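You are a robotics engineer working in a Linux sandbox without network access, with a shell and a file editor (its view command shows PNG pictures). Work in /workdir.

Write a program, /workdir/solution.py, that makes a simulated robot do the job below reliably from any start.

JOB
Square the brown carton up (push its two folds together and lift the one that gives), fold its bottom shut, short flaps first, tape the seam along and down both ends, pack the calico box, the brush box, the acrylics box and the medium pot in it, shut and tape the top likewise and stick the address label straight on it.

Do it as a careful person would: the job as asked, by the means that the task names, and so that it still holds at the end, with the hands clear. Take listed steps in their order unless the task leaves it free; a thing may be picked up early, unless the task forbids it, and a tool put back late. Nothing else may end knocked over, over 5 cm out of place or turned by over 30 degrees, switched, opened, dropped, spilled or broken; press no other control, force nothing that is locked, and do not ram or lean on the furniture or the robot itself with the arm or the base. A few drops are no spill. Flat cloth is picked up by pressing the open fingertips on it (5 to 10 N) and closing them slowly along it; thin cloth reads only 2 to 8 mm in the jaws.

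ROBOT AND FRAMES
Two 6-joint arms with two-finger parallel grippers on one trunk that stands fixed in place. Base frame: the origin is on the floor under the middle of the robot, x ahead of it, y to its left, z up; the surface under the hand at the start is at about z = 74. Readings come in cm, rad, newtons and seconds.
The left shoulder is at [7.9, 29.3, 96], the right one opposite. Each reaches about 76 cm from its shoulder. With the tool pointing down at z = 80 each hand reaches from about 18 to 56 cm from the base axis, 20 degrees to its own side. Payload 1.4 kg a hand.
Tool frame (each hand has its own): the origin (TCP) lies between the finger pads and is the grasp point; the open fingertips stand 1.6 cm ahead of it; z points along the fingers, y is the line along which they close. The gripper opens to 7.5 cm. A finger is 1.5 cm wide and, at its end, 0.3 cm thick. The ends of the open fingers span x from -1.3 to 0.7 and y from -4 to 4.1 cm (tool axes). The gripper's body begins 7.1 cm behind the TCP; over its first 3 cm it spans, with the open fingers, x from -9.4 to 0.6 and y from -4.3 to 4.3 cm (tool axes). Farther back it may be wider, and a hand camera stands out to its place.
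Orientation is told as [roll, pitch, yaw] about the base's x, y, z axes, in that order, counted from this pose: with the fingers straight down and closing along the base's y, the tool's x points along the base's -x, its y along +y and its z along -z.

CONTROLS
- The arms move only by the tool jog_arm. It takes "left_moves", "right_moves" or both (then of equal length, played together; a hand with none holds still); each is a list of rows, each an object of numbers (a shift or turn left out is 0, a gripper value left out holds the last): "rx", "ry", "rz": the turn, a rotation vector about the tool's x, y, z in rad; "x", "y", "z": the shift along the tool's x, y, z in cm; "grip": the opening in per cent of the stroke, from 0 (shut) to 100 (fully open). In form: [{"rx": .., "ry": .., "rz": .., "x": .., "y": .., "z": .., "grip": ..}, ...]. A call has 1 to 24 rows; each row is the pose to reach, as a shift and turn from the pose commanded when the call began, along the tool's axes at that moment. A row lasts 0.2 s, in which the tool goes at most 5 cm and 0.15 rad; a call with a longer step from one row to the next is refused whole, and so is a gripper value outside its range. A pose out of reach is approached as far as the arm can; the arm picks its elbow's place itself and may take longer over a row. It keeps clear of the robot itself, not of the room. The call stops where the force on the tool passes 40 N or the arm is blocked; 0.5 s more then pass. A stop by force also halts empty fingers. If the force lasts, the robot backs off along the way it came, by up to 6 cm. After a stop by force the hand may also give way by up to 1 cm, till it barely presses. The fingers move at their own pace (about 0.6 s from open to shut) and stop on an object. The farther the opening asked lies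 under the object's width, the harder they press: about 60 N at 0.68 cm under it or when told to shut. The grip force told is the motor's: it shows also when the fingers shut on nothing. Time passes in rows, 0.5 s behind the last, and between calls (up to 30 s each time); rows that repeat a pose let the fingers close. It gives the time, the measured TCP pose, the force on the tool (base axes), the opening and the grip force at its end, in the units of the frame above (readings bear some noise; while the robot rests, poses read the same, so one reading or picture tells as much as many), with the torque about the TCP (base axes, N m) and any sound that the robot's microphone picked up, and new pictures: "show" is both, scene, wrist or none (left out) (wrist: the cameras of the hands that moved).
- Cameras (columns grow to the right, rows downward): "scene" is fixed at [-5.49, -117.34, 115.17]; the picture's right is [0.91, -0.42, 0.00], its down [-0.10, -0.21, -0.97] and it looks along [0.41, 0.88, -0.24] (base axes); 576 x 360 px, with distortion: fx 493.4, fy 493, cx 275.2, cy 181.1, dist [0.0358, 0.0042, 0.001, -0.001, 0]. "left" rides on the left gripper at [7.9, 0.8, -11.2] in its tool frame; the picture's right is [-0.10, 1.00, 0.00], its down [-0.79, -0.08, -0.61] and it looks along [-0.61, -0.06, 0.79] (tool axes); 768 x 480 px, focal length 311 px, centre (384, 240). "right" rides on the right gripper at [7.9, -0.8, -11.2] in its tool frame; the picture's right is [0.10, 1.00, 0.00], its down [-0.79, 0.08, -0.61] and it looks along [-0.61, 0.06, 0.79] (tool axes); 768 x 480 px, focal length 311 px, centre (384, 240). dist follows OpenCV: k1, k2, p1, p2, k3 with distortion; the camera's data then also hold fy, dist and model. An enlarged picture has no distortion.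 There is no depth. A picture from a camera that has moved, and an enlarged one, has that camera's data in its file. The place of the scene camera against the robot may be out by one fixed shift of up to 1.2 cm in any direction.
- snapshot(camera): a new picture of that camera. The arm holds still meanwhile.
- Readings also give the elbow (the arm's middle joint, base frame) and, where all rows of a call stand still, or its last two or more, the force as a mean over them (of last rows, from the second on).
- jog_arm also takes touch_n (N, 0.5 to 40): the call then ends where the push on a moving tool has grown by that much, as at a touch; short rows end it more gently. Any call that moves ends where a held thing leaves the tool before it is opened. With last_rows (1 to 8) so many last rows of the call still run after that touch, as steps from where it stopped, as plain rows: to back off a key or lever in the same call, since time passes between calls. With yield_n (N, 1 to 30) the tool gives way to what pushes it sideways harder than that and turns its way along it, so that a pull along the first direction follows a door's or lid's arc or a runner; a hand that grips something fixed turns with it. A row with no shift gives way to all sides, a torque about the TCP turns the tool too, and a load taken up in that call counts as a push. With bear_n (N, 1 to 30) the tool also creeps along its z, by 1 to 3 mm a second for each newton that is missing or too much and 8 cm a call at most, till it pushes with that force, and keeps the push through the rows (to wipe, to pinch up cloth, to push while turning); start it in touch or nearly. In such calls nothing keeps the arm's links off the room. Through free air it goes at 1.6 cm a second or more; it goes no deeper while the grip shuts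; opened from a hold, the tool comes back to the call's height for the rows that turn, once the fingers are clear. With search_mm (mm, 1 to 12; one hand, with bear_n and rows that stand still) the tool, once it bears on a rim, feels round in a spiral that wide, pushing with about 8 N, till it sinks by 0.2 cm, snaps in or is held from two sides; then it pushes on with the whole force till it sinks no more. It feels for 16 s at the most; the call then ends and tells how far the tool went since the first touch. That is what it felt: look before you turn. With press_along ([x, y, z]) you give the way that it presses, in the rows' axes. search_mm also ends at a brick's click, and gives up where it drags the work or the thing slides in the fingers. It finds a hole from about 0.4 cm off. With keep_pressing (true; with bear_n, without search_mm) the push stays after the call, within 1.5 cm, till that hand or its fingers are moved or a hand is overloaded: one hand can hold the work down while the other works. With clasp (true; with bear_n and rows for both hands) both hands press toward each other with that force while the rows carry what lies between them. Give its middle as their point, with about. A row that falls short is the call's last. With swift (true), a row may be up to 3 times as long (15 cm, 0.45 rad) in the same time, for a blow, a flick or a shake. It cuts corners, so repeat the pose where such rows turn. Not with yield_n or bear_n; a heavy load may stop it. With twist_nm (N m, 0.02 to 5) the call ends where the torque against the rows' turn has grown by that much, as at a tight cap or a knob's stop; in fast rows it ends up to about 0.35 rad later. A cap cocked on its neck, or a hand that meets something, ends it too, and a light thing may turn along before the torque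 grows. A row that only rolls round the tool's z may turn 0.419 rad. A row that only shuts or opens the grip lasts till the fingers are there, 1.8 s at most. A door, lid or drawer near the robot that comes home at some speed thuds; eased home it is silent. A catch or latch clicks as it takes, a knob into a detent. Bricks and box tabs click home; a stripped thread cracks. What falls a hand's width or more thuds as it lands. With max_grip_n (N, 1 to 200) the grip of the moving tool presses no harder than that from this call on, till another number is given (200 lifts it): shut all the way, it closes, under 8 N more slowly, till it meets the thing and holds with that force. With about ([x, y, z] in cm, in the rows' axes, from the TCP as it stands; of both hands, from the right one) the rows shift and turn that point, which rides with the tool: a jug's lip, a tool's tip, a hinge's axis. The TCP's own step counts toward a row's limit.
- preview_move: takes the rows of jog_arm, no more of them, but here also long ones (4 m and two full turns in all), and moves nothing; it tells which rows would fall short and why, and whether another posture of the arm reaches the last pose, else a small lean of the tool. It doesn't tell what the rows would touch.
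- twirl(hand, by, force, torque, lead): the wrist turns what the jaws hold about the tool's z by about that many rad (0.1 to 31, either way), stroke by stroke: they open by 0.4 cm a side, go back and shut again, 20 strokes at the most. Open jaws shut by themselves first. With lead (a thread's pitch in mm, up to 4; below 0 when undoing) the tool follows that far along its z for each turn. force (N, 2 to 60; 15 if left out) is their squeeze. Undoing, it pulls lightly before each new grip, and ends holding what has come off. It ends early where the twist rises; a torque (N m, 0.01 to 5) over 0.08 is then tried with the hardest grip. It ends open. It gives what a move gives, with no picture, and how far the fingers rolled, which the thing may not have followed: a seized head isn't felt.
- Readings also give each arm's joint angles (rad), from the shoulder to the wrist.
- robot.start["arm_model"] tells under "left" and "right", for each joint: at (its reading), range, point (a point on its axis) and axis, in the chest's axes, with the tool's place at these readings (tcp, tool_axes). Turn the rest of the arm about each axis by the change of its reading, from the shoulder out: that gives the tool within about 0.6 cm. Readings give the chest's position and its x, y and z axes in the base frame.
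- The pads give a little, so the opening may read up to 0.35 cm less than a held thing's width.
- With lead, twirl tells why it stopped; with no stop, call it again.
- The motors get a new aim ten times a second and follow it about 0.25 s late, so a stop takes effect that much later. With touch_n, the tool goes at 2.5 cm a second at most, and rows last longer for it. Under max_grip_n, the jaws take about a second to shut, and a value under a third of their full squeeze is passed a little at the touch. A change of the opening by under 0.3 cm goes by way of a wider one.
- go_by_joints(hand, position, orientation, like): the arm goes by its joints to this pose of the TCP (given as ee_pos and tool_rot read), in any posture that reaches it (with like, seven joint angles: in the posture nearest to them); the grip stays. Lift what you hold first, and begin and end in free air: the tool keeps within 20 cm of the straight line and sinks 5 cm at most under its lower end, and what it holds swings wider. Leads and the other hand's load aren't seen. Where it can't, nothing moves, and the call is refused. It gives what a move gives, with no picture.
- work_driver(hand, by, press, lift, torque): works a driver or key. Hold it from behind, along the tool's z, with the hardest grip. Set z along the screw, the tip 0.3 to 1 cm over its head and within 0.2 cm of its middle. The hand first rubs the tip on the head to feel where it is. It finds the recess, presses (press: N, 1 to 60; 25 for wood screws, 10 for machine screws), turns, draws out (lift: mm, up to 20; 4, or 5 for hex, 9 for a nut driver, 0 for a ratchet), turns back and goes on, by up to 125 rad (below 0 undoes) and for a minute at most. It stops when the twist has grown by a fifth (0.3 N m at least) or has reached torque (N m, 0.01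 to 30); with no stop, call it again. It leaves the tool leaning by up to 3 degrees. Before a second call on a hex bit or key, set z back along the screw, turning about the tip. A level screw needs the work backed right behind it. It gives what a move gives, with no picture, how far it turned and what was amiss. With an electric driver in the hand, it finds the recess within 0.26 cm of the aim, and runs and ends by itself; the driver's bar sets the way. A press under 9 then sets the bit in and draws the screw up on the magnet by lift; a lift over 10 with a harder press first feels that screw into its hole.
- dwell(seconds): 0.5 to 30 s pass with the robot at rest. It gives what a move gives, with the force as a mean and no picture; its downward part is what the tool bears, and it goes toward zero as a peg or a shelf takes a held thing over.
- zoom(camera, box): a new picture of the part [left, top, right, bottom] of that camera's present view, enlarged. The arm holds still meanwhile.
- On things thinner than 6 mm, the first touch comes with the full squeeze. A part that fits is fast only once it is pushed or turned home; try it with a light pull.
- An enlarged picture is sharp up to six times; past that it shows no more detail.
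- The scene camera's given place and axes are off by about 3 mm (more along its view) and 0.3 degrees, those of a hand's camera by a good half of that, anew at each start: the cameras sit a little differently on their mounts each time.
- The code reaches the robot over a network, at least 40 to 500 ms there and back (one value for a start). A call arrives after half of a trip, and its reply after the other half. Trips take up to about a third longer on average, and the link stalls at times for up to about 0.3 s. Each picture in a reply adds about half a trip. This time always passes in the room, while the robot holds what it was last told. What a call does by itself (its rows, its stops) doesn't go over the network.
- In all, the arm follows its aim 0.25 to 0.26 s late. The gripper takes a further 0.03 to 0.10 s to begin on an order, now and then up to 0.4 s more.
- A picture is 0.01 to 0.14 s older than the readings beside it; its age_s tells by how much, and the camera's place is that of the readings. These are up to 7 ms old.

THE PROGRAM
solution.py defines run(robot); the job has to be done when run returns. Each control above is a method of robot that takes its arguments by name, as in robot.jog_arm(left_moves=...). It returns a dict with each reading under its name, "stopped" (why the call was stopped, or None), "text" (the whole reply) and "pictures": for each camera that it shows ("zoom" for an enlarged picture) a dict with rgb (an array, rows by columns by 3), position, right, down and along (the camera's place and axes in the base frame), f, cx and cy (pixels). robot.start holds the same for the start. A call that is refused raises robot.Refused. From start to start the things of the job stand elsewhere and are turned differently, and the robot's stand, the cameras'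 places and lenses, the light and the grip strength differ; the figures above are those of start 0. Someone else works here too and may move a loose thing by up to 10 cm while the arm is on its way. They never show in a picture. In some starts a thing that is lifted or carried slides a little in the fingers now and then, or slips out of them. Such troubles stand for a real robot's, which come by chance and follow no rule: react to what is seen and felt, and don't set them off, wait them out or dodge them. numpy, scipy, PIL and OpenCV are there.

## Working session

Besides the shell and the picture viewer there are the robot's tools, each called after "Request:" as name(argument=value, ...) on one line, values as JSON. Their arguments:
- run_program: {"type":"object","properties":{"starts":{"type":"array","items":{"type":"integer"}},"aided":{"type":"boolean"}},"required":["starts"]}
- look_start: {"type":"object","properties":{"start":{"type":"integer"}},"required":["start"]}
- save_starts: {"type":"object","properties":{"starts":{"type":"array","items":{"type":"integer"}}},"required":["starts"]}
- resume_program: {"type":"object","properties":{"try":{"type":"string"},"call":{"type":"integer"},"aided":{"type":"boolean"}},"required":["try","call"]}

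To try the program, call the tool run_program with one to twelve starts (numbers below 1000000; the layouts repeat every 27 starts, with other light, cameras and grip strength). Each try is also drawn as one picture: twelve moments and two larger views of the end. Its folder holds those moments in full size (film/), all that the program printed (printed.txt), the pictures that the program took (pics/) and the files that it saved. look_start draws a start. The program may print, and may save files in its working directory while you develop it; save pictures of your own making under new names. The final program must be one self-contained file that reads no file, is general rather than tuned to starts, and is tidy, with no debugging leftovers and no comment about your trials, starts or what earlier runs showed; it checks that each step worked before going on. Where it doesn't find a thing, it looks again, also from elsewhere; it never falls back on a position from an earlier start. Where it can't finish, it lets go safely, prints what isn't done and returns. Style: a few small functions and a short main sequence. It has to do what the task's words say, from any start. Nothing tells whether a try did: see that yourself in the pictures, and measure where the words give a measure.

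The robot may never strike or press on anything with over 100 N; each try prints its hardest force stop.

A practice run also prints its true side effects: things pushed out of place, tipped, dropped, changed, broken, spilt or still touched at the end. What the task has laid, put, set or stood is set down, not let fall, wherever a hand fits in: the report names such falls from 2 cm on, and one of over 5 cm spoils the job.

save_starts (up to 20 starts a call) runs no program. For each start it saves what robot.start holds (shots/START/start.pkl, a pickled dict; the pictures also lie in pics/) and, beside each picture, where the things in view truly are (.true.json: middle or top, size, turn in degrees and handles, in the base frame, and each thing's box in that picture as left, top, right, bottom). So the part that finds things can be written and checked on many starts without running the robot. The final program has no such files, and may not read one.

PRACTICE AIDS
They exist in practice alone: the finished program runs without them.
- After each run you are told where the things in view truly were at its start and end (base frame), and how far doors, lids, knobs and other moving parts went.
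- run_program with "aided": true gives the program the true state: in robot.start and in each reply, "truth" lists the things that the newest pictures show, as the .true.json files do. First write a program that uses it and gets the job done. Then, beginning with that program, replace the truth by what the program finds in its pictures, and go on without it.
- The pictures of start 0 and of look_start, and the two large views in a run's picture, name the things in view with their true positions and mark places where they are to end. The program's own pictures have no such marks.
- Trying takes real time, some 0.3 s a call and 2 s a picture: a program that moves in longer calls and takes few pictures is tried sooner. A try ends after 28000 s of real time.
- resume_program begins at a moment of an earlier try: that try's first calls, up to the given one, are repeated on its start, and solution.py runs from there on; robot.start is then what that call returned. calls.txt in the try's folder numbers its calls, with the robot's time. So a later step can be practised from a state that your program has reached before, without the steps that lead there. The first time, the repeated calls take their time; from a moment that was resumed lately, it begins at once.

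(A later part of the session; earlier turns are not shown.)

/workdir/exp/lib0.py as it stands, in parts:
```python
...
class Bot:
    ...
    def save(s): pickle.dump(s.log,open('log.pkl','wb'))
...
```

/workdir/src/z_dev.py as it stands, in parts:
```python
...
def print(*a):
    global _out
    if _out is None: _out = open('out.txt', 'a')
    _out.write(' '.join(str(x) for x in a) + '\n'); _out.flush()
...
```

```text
truly, at the start (base frame, cm): calico box middle [36.6, 0.4, 75.8], turned 16.0 degrees; brown carton inside top [41.7, -12.3, 81.8], turned -77.0 degrees; brush box middle [35.1, 10.4, 75.0], turned 3.0 degrees; acrylics box middle [31.1, 26.1, 75.7], turned 119.0 degrees; medium pot middle [45.2, 18.5, 75.9], turned -107.0 degrees; address label middle [55.5, 13.6, 81.5], turned -74.0 degrees; used flat brush middle [18.0, 54.1, 84.6], turned -45.0 degrees; used round brush middle [17.0, 53.8, 84.1], turned -45.0 degrees; used filbert brush middle [18.2, 55.3, 83.6], turned -45.0 degrees; brown brush pot middle [16.3, 55.9, 80.2], turned -45.0 degrees; brown carton left bottom flap middle [37.0, -9.8, 74.8], turned to 0.0 degrees (shut 90.0, open 0.0); brown carton front bottom flap middle [37.4, -13.3, 74.2], turned to 0.0 degrees (shut 90.0, open 0.0); brown carton left wall middle [45.1, -8.0, 74.8], turned to 2.0 degrees (shut 90.0, open 0.0); brown carton back bottom flap middle [40.7, -27.9, 75.1], turned to 0.0 degrees (shut 90.0, open 0.0); brown carton right bottom flap middle [41.9, -31.3, 74.4], turned to -0.0 degrees (shut 90.0, open 0.0); brown carton back wall middle [49.1, -26.0, 75.1], turned to 178.0 degrees (shut 90.0, open 0.0)
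truly, at the end (base frame, cm): brown carton middle [54.3, -11.0, 79.0], turned -38.0 degrees; address label middle [50.6, -12.5, 84.0], turned -127.0 degrees; used flat brush middle [18.0, 54.1, 84.6], turned -45.0 degrees; brown carton back top flap middle [46.8, -19.8, 83.8], turned to 90.0 degrees (shut 90.0, open 0.0); brown carton back wall middle [44.4, -22.8, 79.0], turned to 88.5 degrees (shut 90.0, open 0.0); brown brush pot middle [16.3, 55.9, 80.2], turned -45.0 degrees; brown carton left top flap middle [43.5, -12.4, 83.4], turned to 90.0 degrees (shut 90.0, open 0.0); brown carton right top flap middle [55.2, -21.4, 83.4], turned to 90.0 degrees (shut 90.0, open 0.0); brown carton front top flap middle [51.9, -14.0, 83.8], turned to 90.3 degrees (shut 90.0, open 0.0); brown carton back bottom flap middle [46.8, -19.8, 74.2], turned to 90.0 degrees (shut 90.0, open 0.0); brown carton left wall middle [40.6, -9.9, 79.0], turned to 91.5 degrees (shut 90.0, open 0.0); brown carton right wall middle [58.1, -23.8, 79.0], turned to 91.5 degrees (shut 90.0, open 0.0); red tape gun middle [58.7, -52.5, 76.9], turned 19.0 degrees
truly, parts that move: brown carton left bottom flap turns from 90 (shut) to 0 (open) degrees: 0 at the start, 0 to 112.3 on the way, 89.7 at the end; brown carton front bottom flap turns from 90 (shut) to 0 (open) degrees: 0 at the start, 0 to 90.3 on the way, 90 at the end; brown carton left wall turns from 90 (shut) to 0 (open) degrees: 2 at the start, 2 to 135 on the way, 91.5 at the end; brown carton back bottom flap turns from 90 (shut) to 0 (open) degrees: 0 at the start, -1.2 to 90.3 on the way, 90 at the end; brown carton right bottom flap turns from 90 (shut) to 0 (open) degrees: -0 at the start, -0 to 114.5 on the way, 89.7 at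 the end; brown carton back wall turns from 90 (shut) to 0 (open) degrees: 178 at the start, 45 to 178 on the way, 88.5 at the end; brown carton left top flap turns from 90 (shut) to 0 (open) degrees: 0 at the start, -1.5 to 108.9 on the way, 90 at the end; brown carton front top flap turns from 90 (shut) to 0 (open) degrees: 0 at the start, -1.3 to 90.3 on the way, 90.3 at the end
Mishap: the acrylics box is no longer where it was.
The carton is packed, taped and labelled.

start 193: the program ran to its end; ended at 1468 s after 567 calls; force stops 0; side effects: none; picture: runs/125_start193/film.png
truly, at the start (base frame, cm): calico box middle [42.9, -4.7, 75.8], turned 13.0 degrees; brown carton inside top [47.6, -22.2, 81.8], turned -84.0 degrees; brush box middle [41.3, 4.4, 75.0], turned 34.0 degrees; acrylics box middle [39.2, 19.9, 75.7], turned 48.0 degrees; medium pot middle [54.2, 11.6, 75.9], turned -47.0 degrees; address label middle [61.1, 2.8, 81.5], turned -57.0 degrees; used flat brush middle [25.1, 47.0, 84.6], turned -45.0 degrees; used round brush middle [24.1, 46.7, 84.1], turned -45.0 degrees; used filbert brush middle [25.2, 48.2, 83.6], turned -45.0 degrees; brown brush pot middle [23.3, 48.8, 80.2], turned -45.0 degrees; brown carton left bottom flap middle [43.2, -19.2, 74.8], turned to 0.0 degrees (shut 90.0, open 0.0); brown carton front bottom flap middle [43.2, -22.7, 74.2], turned to 0.0 degrees (shut 90.0, open 0.0); brown carton left wall middle [51.4, -18.3, 74.8], turned to 2.0 degrees (shut 90.0, open 0.0); brown carton back bottom flap middle [44.9, -37.6, 75.1], turned to 0.0 degrees (shut 90.0, open 0.0); brown carton right bottom flap middle [45.7, -41.1, 74.4], turned to -0.0 degrees (shut 90.0, open 0.0);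 brown carton back wall middle [53.5, -36.7, 75.1], turned to 178.0 degrees (shut 90.0, open 0.0)
truly, at the end (base frame, cm): brown carton middle [52.9, -10.9, 79.0], turned -40.0 degrees; address label middle [49.7, -12.6, 84.0], turned -123.0 degrees; used round brush middle [24.1, 46.7, 84.1], turned -45.0 degrees; used flat brush middle [25.0, 47.1, 84.5], turned -51.0 degrees; used filbert brush middle [25.2, 48.2, 83.6], turned -45.0 degrees; brown brush pot middle [23.3, 48.8, 80.2], turned -45.0 degrees; brown carton back top flap middle [45.3, -19.6, 83.8], turned to 89.9 degrees (shut 90.0, open 0.0); brown carton back wall middle [42.8, -22.5, 79.0], turned to 88.7 degrees (shut 90.0, open 0.0); brown carton right top flap middle [53.6, -21.3, 83.4], turned to 89.9 degrees (shut 90.0, open 0.0); brown carton front top flap middle [50.5, -13.8, 83.8], turned to 90.2 degrees (shut 90.0, open 0.0); brown carton back bottom flap middle [45.3, -19.6, 74.2], turned to 90.0 degrees (shut 90.0, open 0.0); brown carton right wall middle [56.5, -23.9, 79.0], turned to 91.3 degrees (shut 90.0, open 0.0)
truly, parts that move: brown carton left bottom flap turns from 90 (shut) to 0 (open) degrees: 0 at the start, 0 to 108 on the way, 89.7 at the end; brown carton front bottom flap turns from 90 (shut) to 0 (open) degrees: 0 at the start, -0.4 to 90.3 on the way, 90 at the end; brown carton left wall turns from 90 (shut) to 0 (open) degrees: 2 at the start, 2 to 135 on the way, 91.3 at the end; brown carton back bottom flap turns from 90 (shut) to 0 (open) degrees: 0 at the start, -1.3 to 90.3 on the way, 90 at the end; brown carton right bottom flap turns from 90 (shut) to 0 (open) degrees: -0 at the start, -0.8 to 117.7 on the way, 89.7 at the end; brown carton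 back wall turns from 90 (shut) to 0 (open) degrees: 178 at the start, 45 to 178 on the way, 88.7 at the end; brown carton left top flap turns from 90 (shut) to 0 (open) degrees: 0 at the start, -1.5 to 110.3 on the way, 89.9 at the end; brown carton front top flap turns from 90 (shut) to 0 (open) degrees: 0 at the start, 0 to 90.2 on the way, 90.2 at the end
Mishap: the acrylics box is no longer where it was.
The carton is packed, taped and labelled.

start 194: the program ran to its end; ended at 1311 s after 520 calls; force stops 0; side effects: none; picture: runs/125_start194/film.png
truly, at the start (base frame, cm): calico box middle [38.9, 2.8, 75.8], turned 17.0 degrees; brown carton inside top [44.0, -14.4, 81.8], turned -98.0 degrees; brush box middle [35.1, 10.3, 75.0], turned 32.0 degrees; acrylics box middle [24.5, 15.7, 75.7], turned 147.0 degrees; medium pot middle [43.7, 19.9, 75.9], turned 64.0 degrees; address label middle [55.2, 11.1, 81.5], turned -77.0 degrees; brown carton left bottom flap middle [40.5, -10.4, 74.8], turned to 0.0 degrees (shut 90.0, open 0.0); brown carton front bottom flap middle [39.6, -13.8, 74.2], turned to 0.0 degrees (shut 90.0, open 0.0); brown carton back bottom flap middle [37.4, -28.6, 75.1], turned to 0.0 degrees (shut 90.0, open 0.0); brown carton left wall middle [48.6, -11.6, 74.8], turned to 2.0 degrees (shut 90.0, open 0.0); label feeder middle [58.9, 11.9, 77.7], turned -77.0 degrees; brown carton right bottom flap middle [37.3, -32.1, 74.4], turned to -0.0 degrees (shut 90.0, open 0.0); brown carton back wall middle [46.0, -29.9, 75.1], turned to 178.0 degrees (shut 90.0, open 0.0); brown carton right wall middle [45.4, -33.4, 74.4], turned to 2.0 degrees (shut 90.0, open 0.0); brown carton left top flap middle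 [56.8, -12.8, 74.8], turned to 0.0 degrees (shut 90.0, open 0.0); brown carton front top flap middle [56.7, -16.3, 74.2], turned to 0.0 degrees (shut 90.0, open 0.0)
truly, at the end (base frame, cm): brown carton middle [53.2, -11.6, 79.0], turned -39.0 degrees; address label middle [49.8, -12.3, 84.0], turned -125.0 degrees; used round brush middle [17.0, 53.8, 84.1], turned -45.0 degrees; used flat brush middle [18.0, 54.1, 84.6], turned -45.0 degrees; used filbert brush middle [18.1, 55.3, 83.6], turned -45.0 degrees; brown carton back top flap middle [45.8, -20.5, 83.8], turned to 89.8 degrees (shut 90.0, open 0.0); brown carton back wall middle [43.4, -23.4, 79.0], turned to 89.0 degrees (shut 90.0, open 0.0); brown brush pot middle [16.2, 55.9, 80.2], turned -45.0 degrees; brown carton left top flap middle [42.5, -13.0, 83.4], turned to 89.7 degrees (shut 90.0, open 0.0); brown carton right top flap middle [54.1, -22.1, 83.4], turned to 89.7 degrees (shut 90.0, open 0.0); brown carton front top flap middle [50.8, -14.6, 83.8], turned to 90.0 degrees (shut 90.0, open 0.0); brown carton back bottom flap middle [45.8, -20.5, 74.2], turned to 90.0 degrees (shut 90.0, open 0.0); brown carton left wall middle [39.6, -10.6, 79.0], turned to 91.0 degrees (shut 90.0, open 0.0); brown carton right wall middle [57.0, -24.5, 79.0], turned to 91.0 degrees (shut 90.0, open 0.0)
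truly, parts that move: brown carton left bottom flap turns from 90 (shut) to 0 (open) degrees: 0 at the start, 0 to 112.4 on the way, 89.7 at the end; brown carton front bottom flap turns from 90 (shut) to 0 (open) degrees: 0 at the start, 0 to 90.3 on the way, 90 at the end; brown carton back bottom flap turns from 90 (shut) to 0 (open) degrees: 0 at the start, -1.3 to 90.3 on the way, 90 at the end; brown carton left wall turns from 90 (shut) to 0 (open) degrees: 2 at the start, 2 to 135 on the way, 91 at the end; brown carton right bottom flap turns from 90 (shut) to 0 (open) degrees: -0 at the start, -0 to 120.4 on the way, 89.7 at the end; brown carton back wall turns from 90 (shut) to 0 (open) degrees: 178 at the start, 45 to 178 on the way, 89 at the end; brown carton right wall turns from 90 (shut) to 0 (open) degrees: 2 at the start, 2 to 135 on the way, 91 at the end; brown carton left top flap turns from 90 (shut) to 0 (open) degrees: 0 at the start, 0 to 110.5 on the way, 89.7 at the end
The carton is packed, taped and labelled.

start 196: the program ran to its end; ended at 2130 s after 866 calls; force stops 0; side effects: kit gun on the floor; picture: runs/125_start196/film.png
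truly, at the start (base frame, cm): brown carton middle [50.8, -22.6, 74.2], turned -79.0 degrees; calico box middle [43.7, -3.3, 75.8], turned 31.0 degrees; brown carton inside top [46.6, -23.4, 81.8], turned -79.0 degrees; brush box middle [35.1, 4.4, 75.0], turned 37.0 degrees; acrylics box middle [34.3, 23.1, 75.7], turned -121.0 degrees; medium pot middle [54.6, 20.7, 75.9], turned -112.0 degrees; address label middle [59.9, 8.4, 81.5], turned -77.0 degrees; brown carton left bottom flap middle [42.0, -20.7, 74.8], turned to 0.0 degrees (shut 90.0, open 0.0); brown carton front bottom flap middle [42.3, -24.2, 74.2], turned to 0.0 degrees (shut 90.0, open 0.0); brown carton left wall middle [50.1, -19.1, 74.8], turned to 2.0 degrees (shut 90.0, open 0.0); label feeder middle [63.6, 9.2, 77.7], turned -77.0 degrees; brown carton back bottom flap middle [45.2, -38.9, 75.1], turned to 0.0 degrees (shut 90.0, open 0.0); brown carton left top flap middle [58.2, -17.5, 74.8], turned to 0.0 degrees (shut 90.0, open 0.0); brown carton front top flap middle [59.2, -20.9, 74.2], turned to 0.0 degrees (shut 90.0, open 0.0); brown carton right bottom flap middle [46.3, -42.3, 74.4], turned to -0.0 degrees (shut 90.0, open 0.0); brown carton back wall middle [53.7, -37.3, 75.1], turned to 178.0 degrees (shut 90.0, open 0.0)
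truly, at the end (base frame, cm): brown carton middle [52.8, -10.6, 79.0], turned -43.0 degrees; calico box middle [46.4, -20.0, 76.5], turned -43.0 degrees; brush box middle [44.5, -19.3, 79.3], turned -46.0 degrees; acrylics box middle [49.7, -13.7, 76.4], turned 135.0 degrees; address label middle [59.9, 8.4, 81.5], turned -77.0 degrees; used round brush middle [20.6, 50.2, 84.1], turned -45.0 degrees; used flat brush middle [21.6, 50.6, 84.6], turned -45.0 degrees; used filbert brush middle [21.7, 51.8, 83.6], turned -45.0 degrees; brown carton back top flap middle [43.6, -19.9, 86.9], turned to 37.0 degrees (shut 90.0, open 0.0); brown brush pot middle [19.8, 52.3, 80.2], turned -45.0 degrees; brown carton back wall middle [42.1, -21.6, 79.0], turned to 88.2 degrees (shut 90.0, open 0.0); brown carton right top flap middle [53.0, -21.0, 83.5], turned to 88.5 degrees (shut 90.0, open 0.0); brown carton left top flap middle [41.9, -11.2, 83.6], turned to 88.0 degrees (shut 90.0, open 0.0); brown carton front top flap middle [50.8, -12.8, 86.1], turned to 52.8 degrees (shut 90.0, open 0.0); brown carton back bottom flap middle [44.7, -18.8, 74.2], turned to 89.9 degrees (shut 90.0, open 0.0); brown carton right wall middle [55.7, -23.7, 79.0], turned to 91.8 degrees (shut 90.0, open 0.0)
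truly, parts that move: brown carton left bottom flap turns from 90 (shut) to 0 (open) degrees: 0 at the start, 0 to 102.7 on the way, 89.7 at the end; brown carton front bottom flap turns from 90 (shut) to 0 (open) degrees: 0 at the start, 0 to 90.3 on the way, 89.9 at the end; brown carton left wall turns from 90 (shut) to 0 (open) degrees: 2 at the start, 2 to 135 on the way, 91.8 at the end; brown carton back bottom flap turns from 90 (shut) to 0 (open) degrees: 0 at the start, -1.2 to 90.3 on the way, 89.9 at the end; brown carton left top flap turns from 90 (shut) to 0 (open) degrees: 0 at the start, 0 to 105.2 on the way, 88 at the end; brown carton front top flap turns from 90 (shut) to 0 (open) degrees: 0 at the start, -0.5 to 90.3 on the way, 52.8 at the end; brown carton right bottom flap turns from 90 (shut) to 0 (open) degrees: -0 at the start, -0 to 118 on the way, 89.7 at the end; brown carton back wall turns from 90 (shut) to 0 (open) degrees: 178 at the start, 45 to 178 on the way, 88.2 at the end
Mishap: the brush box is not in the fingers.
Mishap: the flaps are not held shut.
Mishap: the tape does not cover the seam and both ends.
Mishap: the tape gun is not in the fingers.
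Mishap: there is no room to turn the tape gun over.
Mishap: there is no room to turn the tape gun over.
Mishap: the tape gun is not to be found.
Mishap: the tape gun is not to be found.
Mishap: the tape gun is not to be found.
Mishap: the tape gun is not to be found.
Mishap: the tape gun is not to be found.
Mishap: the tape gun is not to be found.
Mishap: the tape gun is not to be found.
Mishap: the tape gun is not to be found.
Mishap: the tape gun is not to be found.
Mishap: the tape gun is not to be found.
Mishap: the tape gun is not to be found.
Not done: fold and tape its top, stick the label on, put the tape gun back.

start 197: the program ran to its end; ended at 1211 s after 523 calls; force stops 0; side effects: none; picture: runs/125_start197/film.png
truly, at the start (base frame, cm): brown carton middle [50.2, -14.5, 74.2], turned -93.0 degrees; calico box middle [34.5, 3.0, 75.8], turned 13.0 degrees; brown carton inside top [46.0, -14.3, 81.8], turned -93.0 degrees; brush box middle [32.8, 8.3, 75.0], turned 10.0 degrees; acrylics box middle [43.3, 19.8, 75.7], turned -145.0 degrees; medium pot middle [30.6, 24.4, 75.9], turned 175.0 degrees; address label middle [56.5, 12.6, 81.5], turned -82.0 degrees; used flat brush middle [18.0, 54.1, 84.6], turned -45.0 degrees; used round brush middle [17.0, 53.8, 84.1], turned -45.0 degrees; used filbert brush middle [18.1, 55.3, 83.6], turned -45.0 degrees; brown brush pot middle [16.2, 55.9, 80.2], turned -45.0 degrees; brown carton left bottom flap middle [42.1, -10.6, 74.8], turned to 0.0 degrees (shut 90.0, open 0.0); brown carton front bottom flap middle [41.5, -14.1, 74.2], turned to 0.0 degrees (shut 90.0, open 0.0); brown carton back bottom flap middle [40.8, -29.0, 75.1], turned to 0.0 degrees (shut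 90.0, open 0.0); brown carton left wall middle [50.3, -11.0, 74.8], turned to 2.0 degrees (shut 90.0, open 0.0); brown carton right bottom flap middle [41.0, -32.5, 74.4], turned to -0.0 degrees (shut 90.0, open 0.0)
truly, at the end (base frame, cm): brown carton middle [54.7, -12.0, 79.0], turned -36.0 degrees; address label middle [51.2, -13.3, 84.0], turned -125.0 degrees; used round brush middle [17.0, 53.8, 84.1], turned -45.0 degrees; used flat brush middle [18.0, 54.1, 84.6], turned -45.0 degrees; used filbert brush middle [18.1, 55.3, 83.6], turned -45.0 degrees; brown carton back top flap middle [47.4, -20.9, 83.8], turned to 89.9 degrees (shut 90.0, open 0.0); brown carton back wall middle [45.1, -24.0, 79.0], turned to 87.6 degrees (shut 90.0, open 0.0); brown brush pot middle [16.2, 55.9, 80.2], turned -45.0 degrees; brown carton left top flap middle [43.8, -13.8, 83.4], turned to 89.9 degrees (shut 90.0, open 0.0); brown carton right top flap middle [56.0, -22.2, 83.4], turned to 89.9 degrees (shut 90.0, open 0.0); brown carton left wall middle [40.8, -11.4, 79.0], turned to 92.4 degrees (shut 90.0, open 0.0); brown carton back bottom flap middle [47.4, -20.9, 74.2], turned to 90.0 degrees (shut 90.0, open 0.0); brown carton front top flap middle [52.4, -15.0, 83.8], turned to 90.2 degrees (shut 90.0, open 0.0)
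truly, parts that move: brown carton left bottom flap turns from 90 (shut) to 0 (open) degrees: 0 at the start, 0 to 109.4 on the way, 89.7 at the end; brown carton front bottom flap turns from 90 (shut) to 0 (open) degrees: 0 at the start, 0 to 90.3 on the way, 90 at the end; brown carton back bottom flap turns from 90 (shut) to 0 (open) degrees: 0 at the start, -1.3 to 90.3 on the way, 90 at the end; brown carton left wall turns from 90 (shut) to 0 (open) degrees: 2 at the start, 2 to 135 on the way, 92.4 at the end; brown carton right bottom flap turns from 90 (shut) to 0 (open) degrees: -0 at the start, -0 to 119 on the way, 89.7 at the end; brown carton left top flap turns from 90 (shut) to 0 (open) degrees: 0 at the start, -1.5 to 109.9 on the way, 89.9 at the end; brown carton back wall turns from 90 (shut) to 0 (open) degrees: 178 at the start, 45 to 178 on the way, 87.6 at the end; brown carton front top flap turns from 90 (shut) to 0 (open) degrees: 0 at the start, -1.5 to 90.2 on the way, 90.2 at the end
The carton is packed, taped and labelled.

start 209: the program ran to its end; ended at 1366 s after 567 calls; force stops 0; side effects: none; picture: runs/125_start209/film.png
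truly, at the start (base frame, cm): brown carton middle [51.4, -22.7, 74.2], turned -74.0 degrees; calico box middle [43.7, -6.7, 75.8], turned 16.0 degrees; brown carton inside top [47.4, -23.8, 81.8], turned -74.0 degrees; brush box middle [41.8, 0.1, 75.0], turned 16.0 degrees; acrylics box middle [35.9, 6.2, 75.7], turned 16.0 degrees; medium pot middle [43.7, 17.7, 75.9], turned -92.0 degrees; address label middle [59.6, 4.1, 81.5], turned -74.0 degrees; brown carton left bottom flap middle [42.5, -21.6, 74.8], turned to 0.0 degrees (shut 90.0, open 0.0); brown carton front bottom flap middle [43.1, -25.0, 74.2], turned to 0.0 degrees (shut 90.0, open 0.0); brown carton left wall middle [50.4, -19.3, 74.8], turned to 2.0 degrees (shut 90.0, open 0.0); brown carton back bottom flap middle [47.2, -39.5, 75.1], turned to 0.0 degrees (shut 90.0, open 0.0); brown carton right bottom flap middle [48.6, -42.7, 74.4], turned to -0.0 degrees (shut 90.0, open 0.0); brown carton left top flap middle [58.4, -17.0, 74.8], turned to 0.0 degrees (shut 90.0, open 0.0); brown carton back wall middle [55.5, -37.1, 75.1], turned to 178.0 degrees (shut 90.0, open 0.0); brown carton front top flap middle [59.7, -20.3, 74.2], turned to 0.0 degrees (shut 90.0, open 0.0); label feeder middle [63.3, 5.2, 77.7], turned -74.0 degrees
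truly, at the end (base frame, cm): brown carton middle [54.0, -10.9, 79.0], turned -38.0 degrees; address label middle [50.2, -12.4, 84.0], turned -128.0 degrees; used round brush middle [24.1, 46.7, 84.1], turned -45.0 degrees; used flat brush middle [25.1, 47.0, 84.6], turned -45.0 degrees; brown brush pot middle [23.3, 48.8, 80.2], turned -45.0 degrees; brown carton back top flap middle [46.3, -19.5, 83.8], turned to 89.9 degrees (shut 90.0, open 0.0); brown carton back wall middle [43.9, -22.5, 79.0], turned to 87.6 degrees (shut 90.0, open 0.0); brown carton left top flap middle [43.1, -12.3, 83.4], turned to 89.9 degrees (shut 90.0, open 0.0); brown carton right top flap middle [54.8, -21.2, 83.4], turned to 89.9 degrees (shut 90.0, open 0.0); brown carton back bottom flap middle [46.3, -19.5, 74.2], turned to 90.0 degrees (shut 90.0, open 0.0); brown carton left wall middle [40.2, -9.8, 79.0], turned to 92.4 degrees (shut 90.0, open 0.0); brown carton front top flap middle [51.6, -13.9, 83.8], turned to 90.2 degrees (shut 90.0, open 0.0); brown carton right wall middle [57.7, -23.7, 79.0], turned to 92.4 degrees (shut 90.0, open 0.0)
truly, parts that move: brown carton left bottom flap turns from 90 (shut) to 0 (open) degrees: 0 at the start, 0 to 113.2 on the way, 89.7 at the end; brown carton front bottom flap turns from 90 (shut) to 0 (open) degrees: 0 at the start, 0 to 90.3 on the way, 90 at the end; brown carton left wall turns from 90 (shut) to 0 (open) degrees: 2 at the start, 2 to 135 on the way, 92.4 at the end; brown carton back bottom flap turns from 90 (shut) to 0 (open) degrees: 0 at the start, -0.1 to 90.3 on the way, 90 at the end; brown carton right bottom flap turns from 90 (shut) to 0 (open) degrees: -0 at the start, -0 to 117.7 on the way, 89.7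 at the end; brown carton left top flap turns from 90 (shut) to 0 (open) degrees: 0 at the start, 0 to 110.5 on the way, 89.9 at the end; brown carton back wall turns from 90 (shut) to 0 (open) degrees: 178 at the start, 45 to 178 on the way, 87.6 at the end; brown carton front top flap turns from 90 (shut) to 0 (open) degrees: 0 at the start, -1.5 to 90.2 on the way, 90.2 at the end
The carton is packed, taped and labelled.

start 210: the program ran to its end; ended at 1736 s after 663 calls; force stops 1, the hardest at 40 N; side effects: none; picture: runs/125_start210/film.png
truly, at the start (base frame, cm): calico box middle [48.5, -4.5, 75.8], turned 14.0 degrees; brown carton inside top [51.6, -24.9, 81.8], turned -101.0 degrees; brush box middle [38.9, -0.8, 75.0], turned 51.0 degrees; acrylics box middle [40.0, 19.8, 75.7], turned 151.0 degrees; medium pot middle [49.1, 13.1, 75.9], turned 107.0 degrees; address label middle [58.5, 6.9, 81.5], turned -76.0 degrees; brown carton left bottom flap middle [48.3, -20.6, 74.8], turned to 0.0 degrees (shut 90.0, open 0.0); brown carton front bottom flap middle [47.2, -24.0, 74.2], turned to 0.0 degrees (shut 90.0, open 0.0); brown carton back bottom flap middle [44.3, -38.7, 75.1], turned to 0.0 degrees (shut 90.0, open 0.0); brown carton left wall middle [56.4, -22.2, 74.8], turned to 2.0 degrees (shut 90.0, open 0.0); brown carton right bottom flap middle [44.0, -42.2, 74.4], turned to -0.0 degrees (shut 90.0, open 0.0); brown carton back wall middle [52.8, -40.4, 75.1], turned to 178.0 degrees (shut 90.0, open 0.0); label feeder middle [62.1, 7.8, 77.7], turned -76.0 degrees; brown carton right wall middle [52.1, -43.9, 74.4], turned to 2.0 degrees (shut 90.0, open 0.0); brown carton left top flap middle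 [64.5, -23.8, 74.8], turned to 0.0 degrees (shut 90.0, open 0.0); brown carton back top flap middle [61.3, -42.1, 75.1], turned to 0.0 degrees (shut 90.0, open 0.0)
truly, at the end (base frame, cm): brown carton middle [54.4, -10.8, 79.0], turned -41.0 degrees; address label middle [50.4, -12.9, 84.0], turned -131.0 degrees; used round brush middle [24.1, 46.7, 84.1], turned -45.0 degrees; used flat brush middle [25.1, 47.0, 84.6], turned -45.0 degrees; brown brush pot middle [23.3, 48.8, 80.2], turned -45.0 degrees; brown carton back top flap middle [47.0, -19.7, 83.8], turned to 89.9 degrees (shut 90.0, open 0.0); brown carton back wall middle [44.5, -22.6, 79.0], turned to 90.8 degrees (shut 90.0, open 0.0); brown carton left top flap middle [43.9, -11.8, 83.4], turned to 89.9 degrees (shut 90.0, open 0.0); brown carton right top flap middle [55.0, -21.5, 83.4], turned to 89.9 degrees (shut 90.0, open 0.0); brown carton front top flap middle [51.9, -13.7, 83.8], turned to 90.2 degrees (shut 90.0, open 0.0); brown carton back bottom flap middle [47.0, -19.7, 74.2], turned to 90.0 degrees (shut 90.0, open 0.0); brown carton left wall middle [41.0, -9.4, 79.0], turned to 89.2 degrees (shut 90.0, open 0.0); brown carton right wall middle [57.9, -24.0, 79.0], turned to 89.2 degrees (shut 90.0, open 0.0)
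truly, parts that move: brown carton left bottom flap turns from 90 (shut) to 0 (open) degrees: 0 at the start, 0 to 113.7 on the way, 89.7 at the end; brown carton front bottom flap turns from 90 (shut) to 0 (open) degrees: 0 at the start, -0.9 to 90.3 on the way, 90 at the end; brown carton back bottom flap turns from 90 (shut) to 0 (open) degrees: 0 at the start, -1.5 to 90.1 on the way, 90 at the end; brown carton left wall turns from 90 (shut) to 0 (open) degrees: 2 at the start, 2 to 135 on the way, 89.2 at the end; brown carton right bottom flap turns from 90 (shut) to 0 (open) degrees: -0 at the start, -0 to 108.2 on the way, 89.7 at the end; brown carton back wall turns from 90 (shut) to 0 (open) degrees: 178 at the start, 45 to 178 on the way, 90.8 at the end; brown carton right wall turns from 90 (shut) to 0 (open) degrees: 2 at the start, 2 to 135 on the way, 89.2 at the end; brown carton left top flap turns from 90 (shut) to 0 (open) degrees: 0 at the start, -1.5 to 112.7 on the way, 89.9 at the end
Mishap: the calico box is no longer where it was.
Mishap: the tape does not cover the seam and both ends.
The carton is packed, taped and labelled.

start 214: the program ran to its end; ended at 2750 s after 1035 calls; force stops 0; side effects: none; picture: runs/125_start214/film.png
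truly, at the start (base frame, cm): brown carton middle [48.7, -12.6, 74.2], turned -87.0 degrees; calico box middle [36.6, 0.4, 75.8], turned 16.0 degrees; brown carton inside top [44.5, -12.9, 81.8], turned -87.0 degrees; brush box middle [36.8, 6.3, 75.0], turned 11.0 degrees; acrylics box middle [27.6, 18.4, 75.7], turned -111.0 degrees; medium pot middle [46.3, 25.9, 75.9], turned 19.0 degrees; address label middle [53.1, 14.6, 81.5], turned -98.0 degrees; used flat brush middle [18.0, 54.1, 84.6], turned -45.0 degrees; used round brush middle [17.0, 53.8, 84.1], turned -45.0 degrees; used filbert brush middle [18.1, 55.3, 83.6], turned -45.0 degrees; brown brush pot middle [16.2, 55.9, 80.2], turned -45.0 degrees; brown carton left bottom flap middle [40.2, -9.6, 74.8], turned to 0.0 degrees (shut 90.0, open 0.0); brown carton front bottom flap middle [40.1, -13.1, 74.2], turned to 0.0 degrees (shut 90.0, open 0.0); brown carton left wall middle [48.5, -9.1, 74.8], turned to 2.0 degrees (shut 90.0, open 0.0); brown carton back bottom flap middle [40.9, -28.1, 75.1], turned to 0.0 degrees (shut 90.0, open 0.0); brown carton right bottom flap middle [41.5, -31.6, 74.4], turned to -0.0 degrees (shut 90.0, open 0.0)
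truly, at the end (base frame, cm): brown carton middle [52.2, -10.4, 79.0], turned -41.0 degrees; address label middle [53.1, 14.6, 81.5], turned -98.0 degrees; used round brush middle [17.0, 53.8, 84.1], turned -45.0 degrees; used flat brush middle [18.0, 54.1, 84.6], turned -45.0 degrees; used filbert brush middle [18.1, 55.3, 83.6], turned -45.0 degrees; brown carton back top flap middle [44.7, -19.2, 83.8], turned to 89.5 degrees (shut 90.0, open 0.0); brown carton back wall middle [42.2, -22.1, 79.0], turned to 90.0 degrees (shut 90.0, open 0.0); brown brush pot middle [16.2, 55.9, 80.2], turned -45.0 degrees; brown carton left top flap middle [41.6, -11.5, 83.4], turned to 89.7 degrees (shut 90.0, open 0.0); brown carton right top flap middle [52.8, -21.0, 83.4], turned to 89.7 degrees (shut 90.0, open 0.0); brown carton front top flap middle [49.7, -13.3, 83.8], turned to 89.3 degrees (shut 90.0, open 0.0); brown carton back bottom flap middle [44.7, -19.2, 74.2], turned to 90.0 degrees (shut 90.0, open 0.0); brown carton left wall middle [38.7, -9.0, 79.0], turned to 90.0 degrees (shut 90.0, open 0.0); brown carton right wall middle [55.7, -23.5, 79.0], turned to 90.0 degrees (shut 90.0, open 0.0)
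truly, parts that move: brown carton left bottom flap turns from 90 (shut) to 0 (open) degrees: 0 at the start, 0 to 111.4 on the way, 89.7 at the end; brown carton front bottom flap turns from 90 (shut) to 0 (open) degrees: 0 at the start, 0 to 90.3 on the way, 90 at the end; brown carton left wall turns from 90 (shut) to 0 (open) degrees: 2 at the start, 2 to 135 on the way, 90 at the end; brown carton back bottom flap turns from 90 (shut) to 0 (open) degrees: 0 at the start, 0 to 90.3 on the way, 90 at the end; brown carton right bottom flap turns from 90 (shut) to 0 (open) degrees: -0 at the start, -0 to 114.8 on the way, 89.7 at the end; brown carton back wall turns from 90 (shut) to 0 (open) degrees: 178 at the start, 45 to 178 on the way, 90 at the end; brown carton left top flap turns from 90 (shut) to 0 (open) degrees: 0 at the start, 0 to 109.4 on the way, 89.7 at the end; brown carton front top flap turns from 90 (shut) to 0 (open) degrees: 0 at the start, -0.2 to 90 on the way, 89.3 at the end
Mishap: the right flap does not stay over the short ones.
Mishap: the calico box is out of reach.
Mishap: the carton is no longer where it was.
Mishap: the tape gun is not in the fingers.
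Mishap: there is no room to turn the tape gun over.
Mishap: the tape does not cover the seam and both ends.
Mishap: the tape gun is not in the fingers.
Mishap: the tape does not cover the seam and both ends.
Mishap: the tape does not cover the seam and both ends.
Mishap: the tape does not cover the seam and both ends.
Mishap: the tape does not cover the seam and both ends.
Not done: fold and tape its top, stick the label on.

start 222: the program ran to its end; ended at 1418 s after 607 calls; force stops 1, the hardest at 40 N; side effects: none; picture: runs/125_start222/film.png
truly, at the start (base frame, cm): brown carton middle [54.5, -20.2, 74.2], turned -84.0 degrees; calico box middle [46.1, -2.7, 75.8], turned 11.0 degrees; brown carton inside top [50.3, -20.7, 81.8], turned -84.0 degrees; brush box middle [45.2, 1.7, 75.0], turned 8.0 degrees; acrylics box middle [37.4, 19.0, 75.7], turned 53.0 degrees; medium pot middle [41.9, 12.9, 75.9], turned -42.0 degrees; address label middle [58.1, 16.1, 81.5], turned -54.0 degrees; used round brush middle [27.6, 50.2, 84.1], turned -45.0 degrees; used flat brush middle [28.6, 50.6, 84.6], turned -45.0 degrees; used filbert brush middle [28.8, 51.8, 83.6], turned -45.0 degrees; brown brush pot middle [26.8, 52.3, 80.2], turned -45.0 degrees; brown carton left bottom flap middle [45.9, -17.6, 74.8], turned to 0.0 degrees (shut 90.0, open 0.0); brown carton front bottom flap middle [45.9, -21.2, 74.2], turned to 0.0 degrees (shut 90.0, open 0.0); brown carton left wall middle [54.1, -16.7, 74.8], turned to 2.0 degrees (shut 90.0, open 0.0); brown carton back bottom flap middle [47.6, -36.1, 75.1], turned to 0.0 degrees (shut 90.0, open 0.0); brown carton right bottom flap middle [48.4, -39.5, 74.4], turned to -0.0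 degrees (shut 90.0, open 0.0)
truly, at the end (base frame, cm): brown carton middle [53.0, -10.5, 79.0], turned -39.0 degrees; address label middle [49.6, -12.4, 84.0], turned -129.0 degrees; used round brush middle [27.6, 50.2, 84.1], turned -45.0 degrees; used flat brush middle [28.6, 50.6, 84.6], turned -45.0 degrees; used filbert brush middle [28.8, 51.8, 83.6], turned -45.0 degrees; brown brush pot middle [26.8, 52.3, 80.2], turned -45.0 degrees; brown carton back top flap middle [45.6, -19.3, 83.8], turned to 89.9 degrees (shut 90.0, open 0.0); brown carton back wall middle [43.2, -22.3, 79.0], turned to 89.3 degrees (shut 90.0, open 0.0); brown carton right top flap middle [53.9, -21.0, 83.4], turned to 89.9 degrees (shut 90.0, open 0.0); brown carton front top flap middle [50.6, -13.4, 83.8], turned to 90.2 degrees (shut 90.0, open 0.0); brown carton back bottom flap middle [45.6, -19.3, 74.2], turned to 90.0 degrees (shut 90.0, open 0.0); brown carton right wall middle [56.8, -23.4, 79.0], turned to 90.7 degrees (shut 90.0, open 0.0)
truly, parts that move: brown carton left bottom flap turns from 90 (shut) to 0 (open) degrees: 0 at the start, 0 to 110.4 on the way, 89.7 at the end; brown carton front bottom flap turns from 90 (shut) to 0 (open) degrees: 0 at the start, -0.1 to 90.3 on the way, 90 at the end; brown carton left wall turns from 90 (shut) to 0 (open) degrees: 2 at the start, 2 to 135 on the way, 90.7 at the end; brown carton back bottom flap turns from 90 (shut) to 0 (open) degrees: 0 at the start, -1.1 to 90.3 on the way, 90 at the end; brown carton right bottom flap turns from 90 (shut) to 0 (open) degrees: -0 at the start, -0 to 118.9 on the way, 89.7 at the end; brown carton left top flap turns from 90 (shut) to 0 (open) degrees: 0 at the start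, -1.4 to 101.6 on the way, 89.9 at the end; brown carton front top flap turns from 90 (shut) to 0 (open) degrees: 0 at the start, -1.7 to 90.2 on the way, 90.2 at the end; brown carton back wall turns from 90 (shut) to 0 (open) degrees: 178 at the start, 45 to 178 on the way, 89.3 at the end
Mishap: the right flap springs open again.
The carton is packed, taped and labelled.
```

```bash
cd /workdir; cat > tools/tapes.py <<'E'
# tapes.py RUN:START:k ... : the pictures before/after the k-th taping
import sys,glob
from PIL import Image,ImageDraw
rows=[]
for a in sys.argv[1:]:
    r,s,k=a.split(':'); fs=sorted(glob.glob(f'runs/{r}_start{s}/pics/*.png'),key=lambda f:int(f.split('/')[-1].split('_')[0])); n=[int(f.split('/')[-1].split('_')[0]) for f in fs]
    at=[i for i in range(1,len(n)) if n[i]-n[i-1]>27]; print(a,[(n[i-1],n[i]) for i in at]); i=at[int(k)]; rows.append((a,fs[i-1:i+3]))
W,H=400,250; out=Image.new('RGB',(4*W,H*len(rows)))
for j,(a,fs) in enumerate(rows):
    for k,f in enumerate(fs):
        im=Image.open(f).convert('RGB').crop((160,40,608,320)).resize((W,H),Image.LANCZOS); ImageDraw.Draw(im).text((4,4),a+' '+f.split('/')[-1][:6],fill='cyan'); out.paste(im,(k*W,j*H))
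out.save('tmp/m.png')
E
python3 tools/tapes.py 125:190:0 125:190:1 125:191:0 125:191:3 125:210:0 125:210:1
```

```text
125:190:0 [(223, 270), (521, 552), (602, 631), (678, 728), (786, 838)]
125:190:1 [(223, 270), (521, 552), (602, 631), (678, 728), (786, 838)]
125:191:0 [(229, 270), (320, 361), (477, 519), (566, 604), (651, 693), (740, 789)]
125:191:3 [(229, 270), (320, 361), (477, 519), (566, 604), (651, 693), (740, 789)]
125:210:0 [(250, 295), (354, 392), (635, 676)]
125:210:1 [(250, 295), (354, 392), (635, 676)]
```

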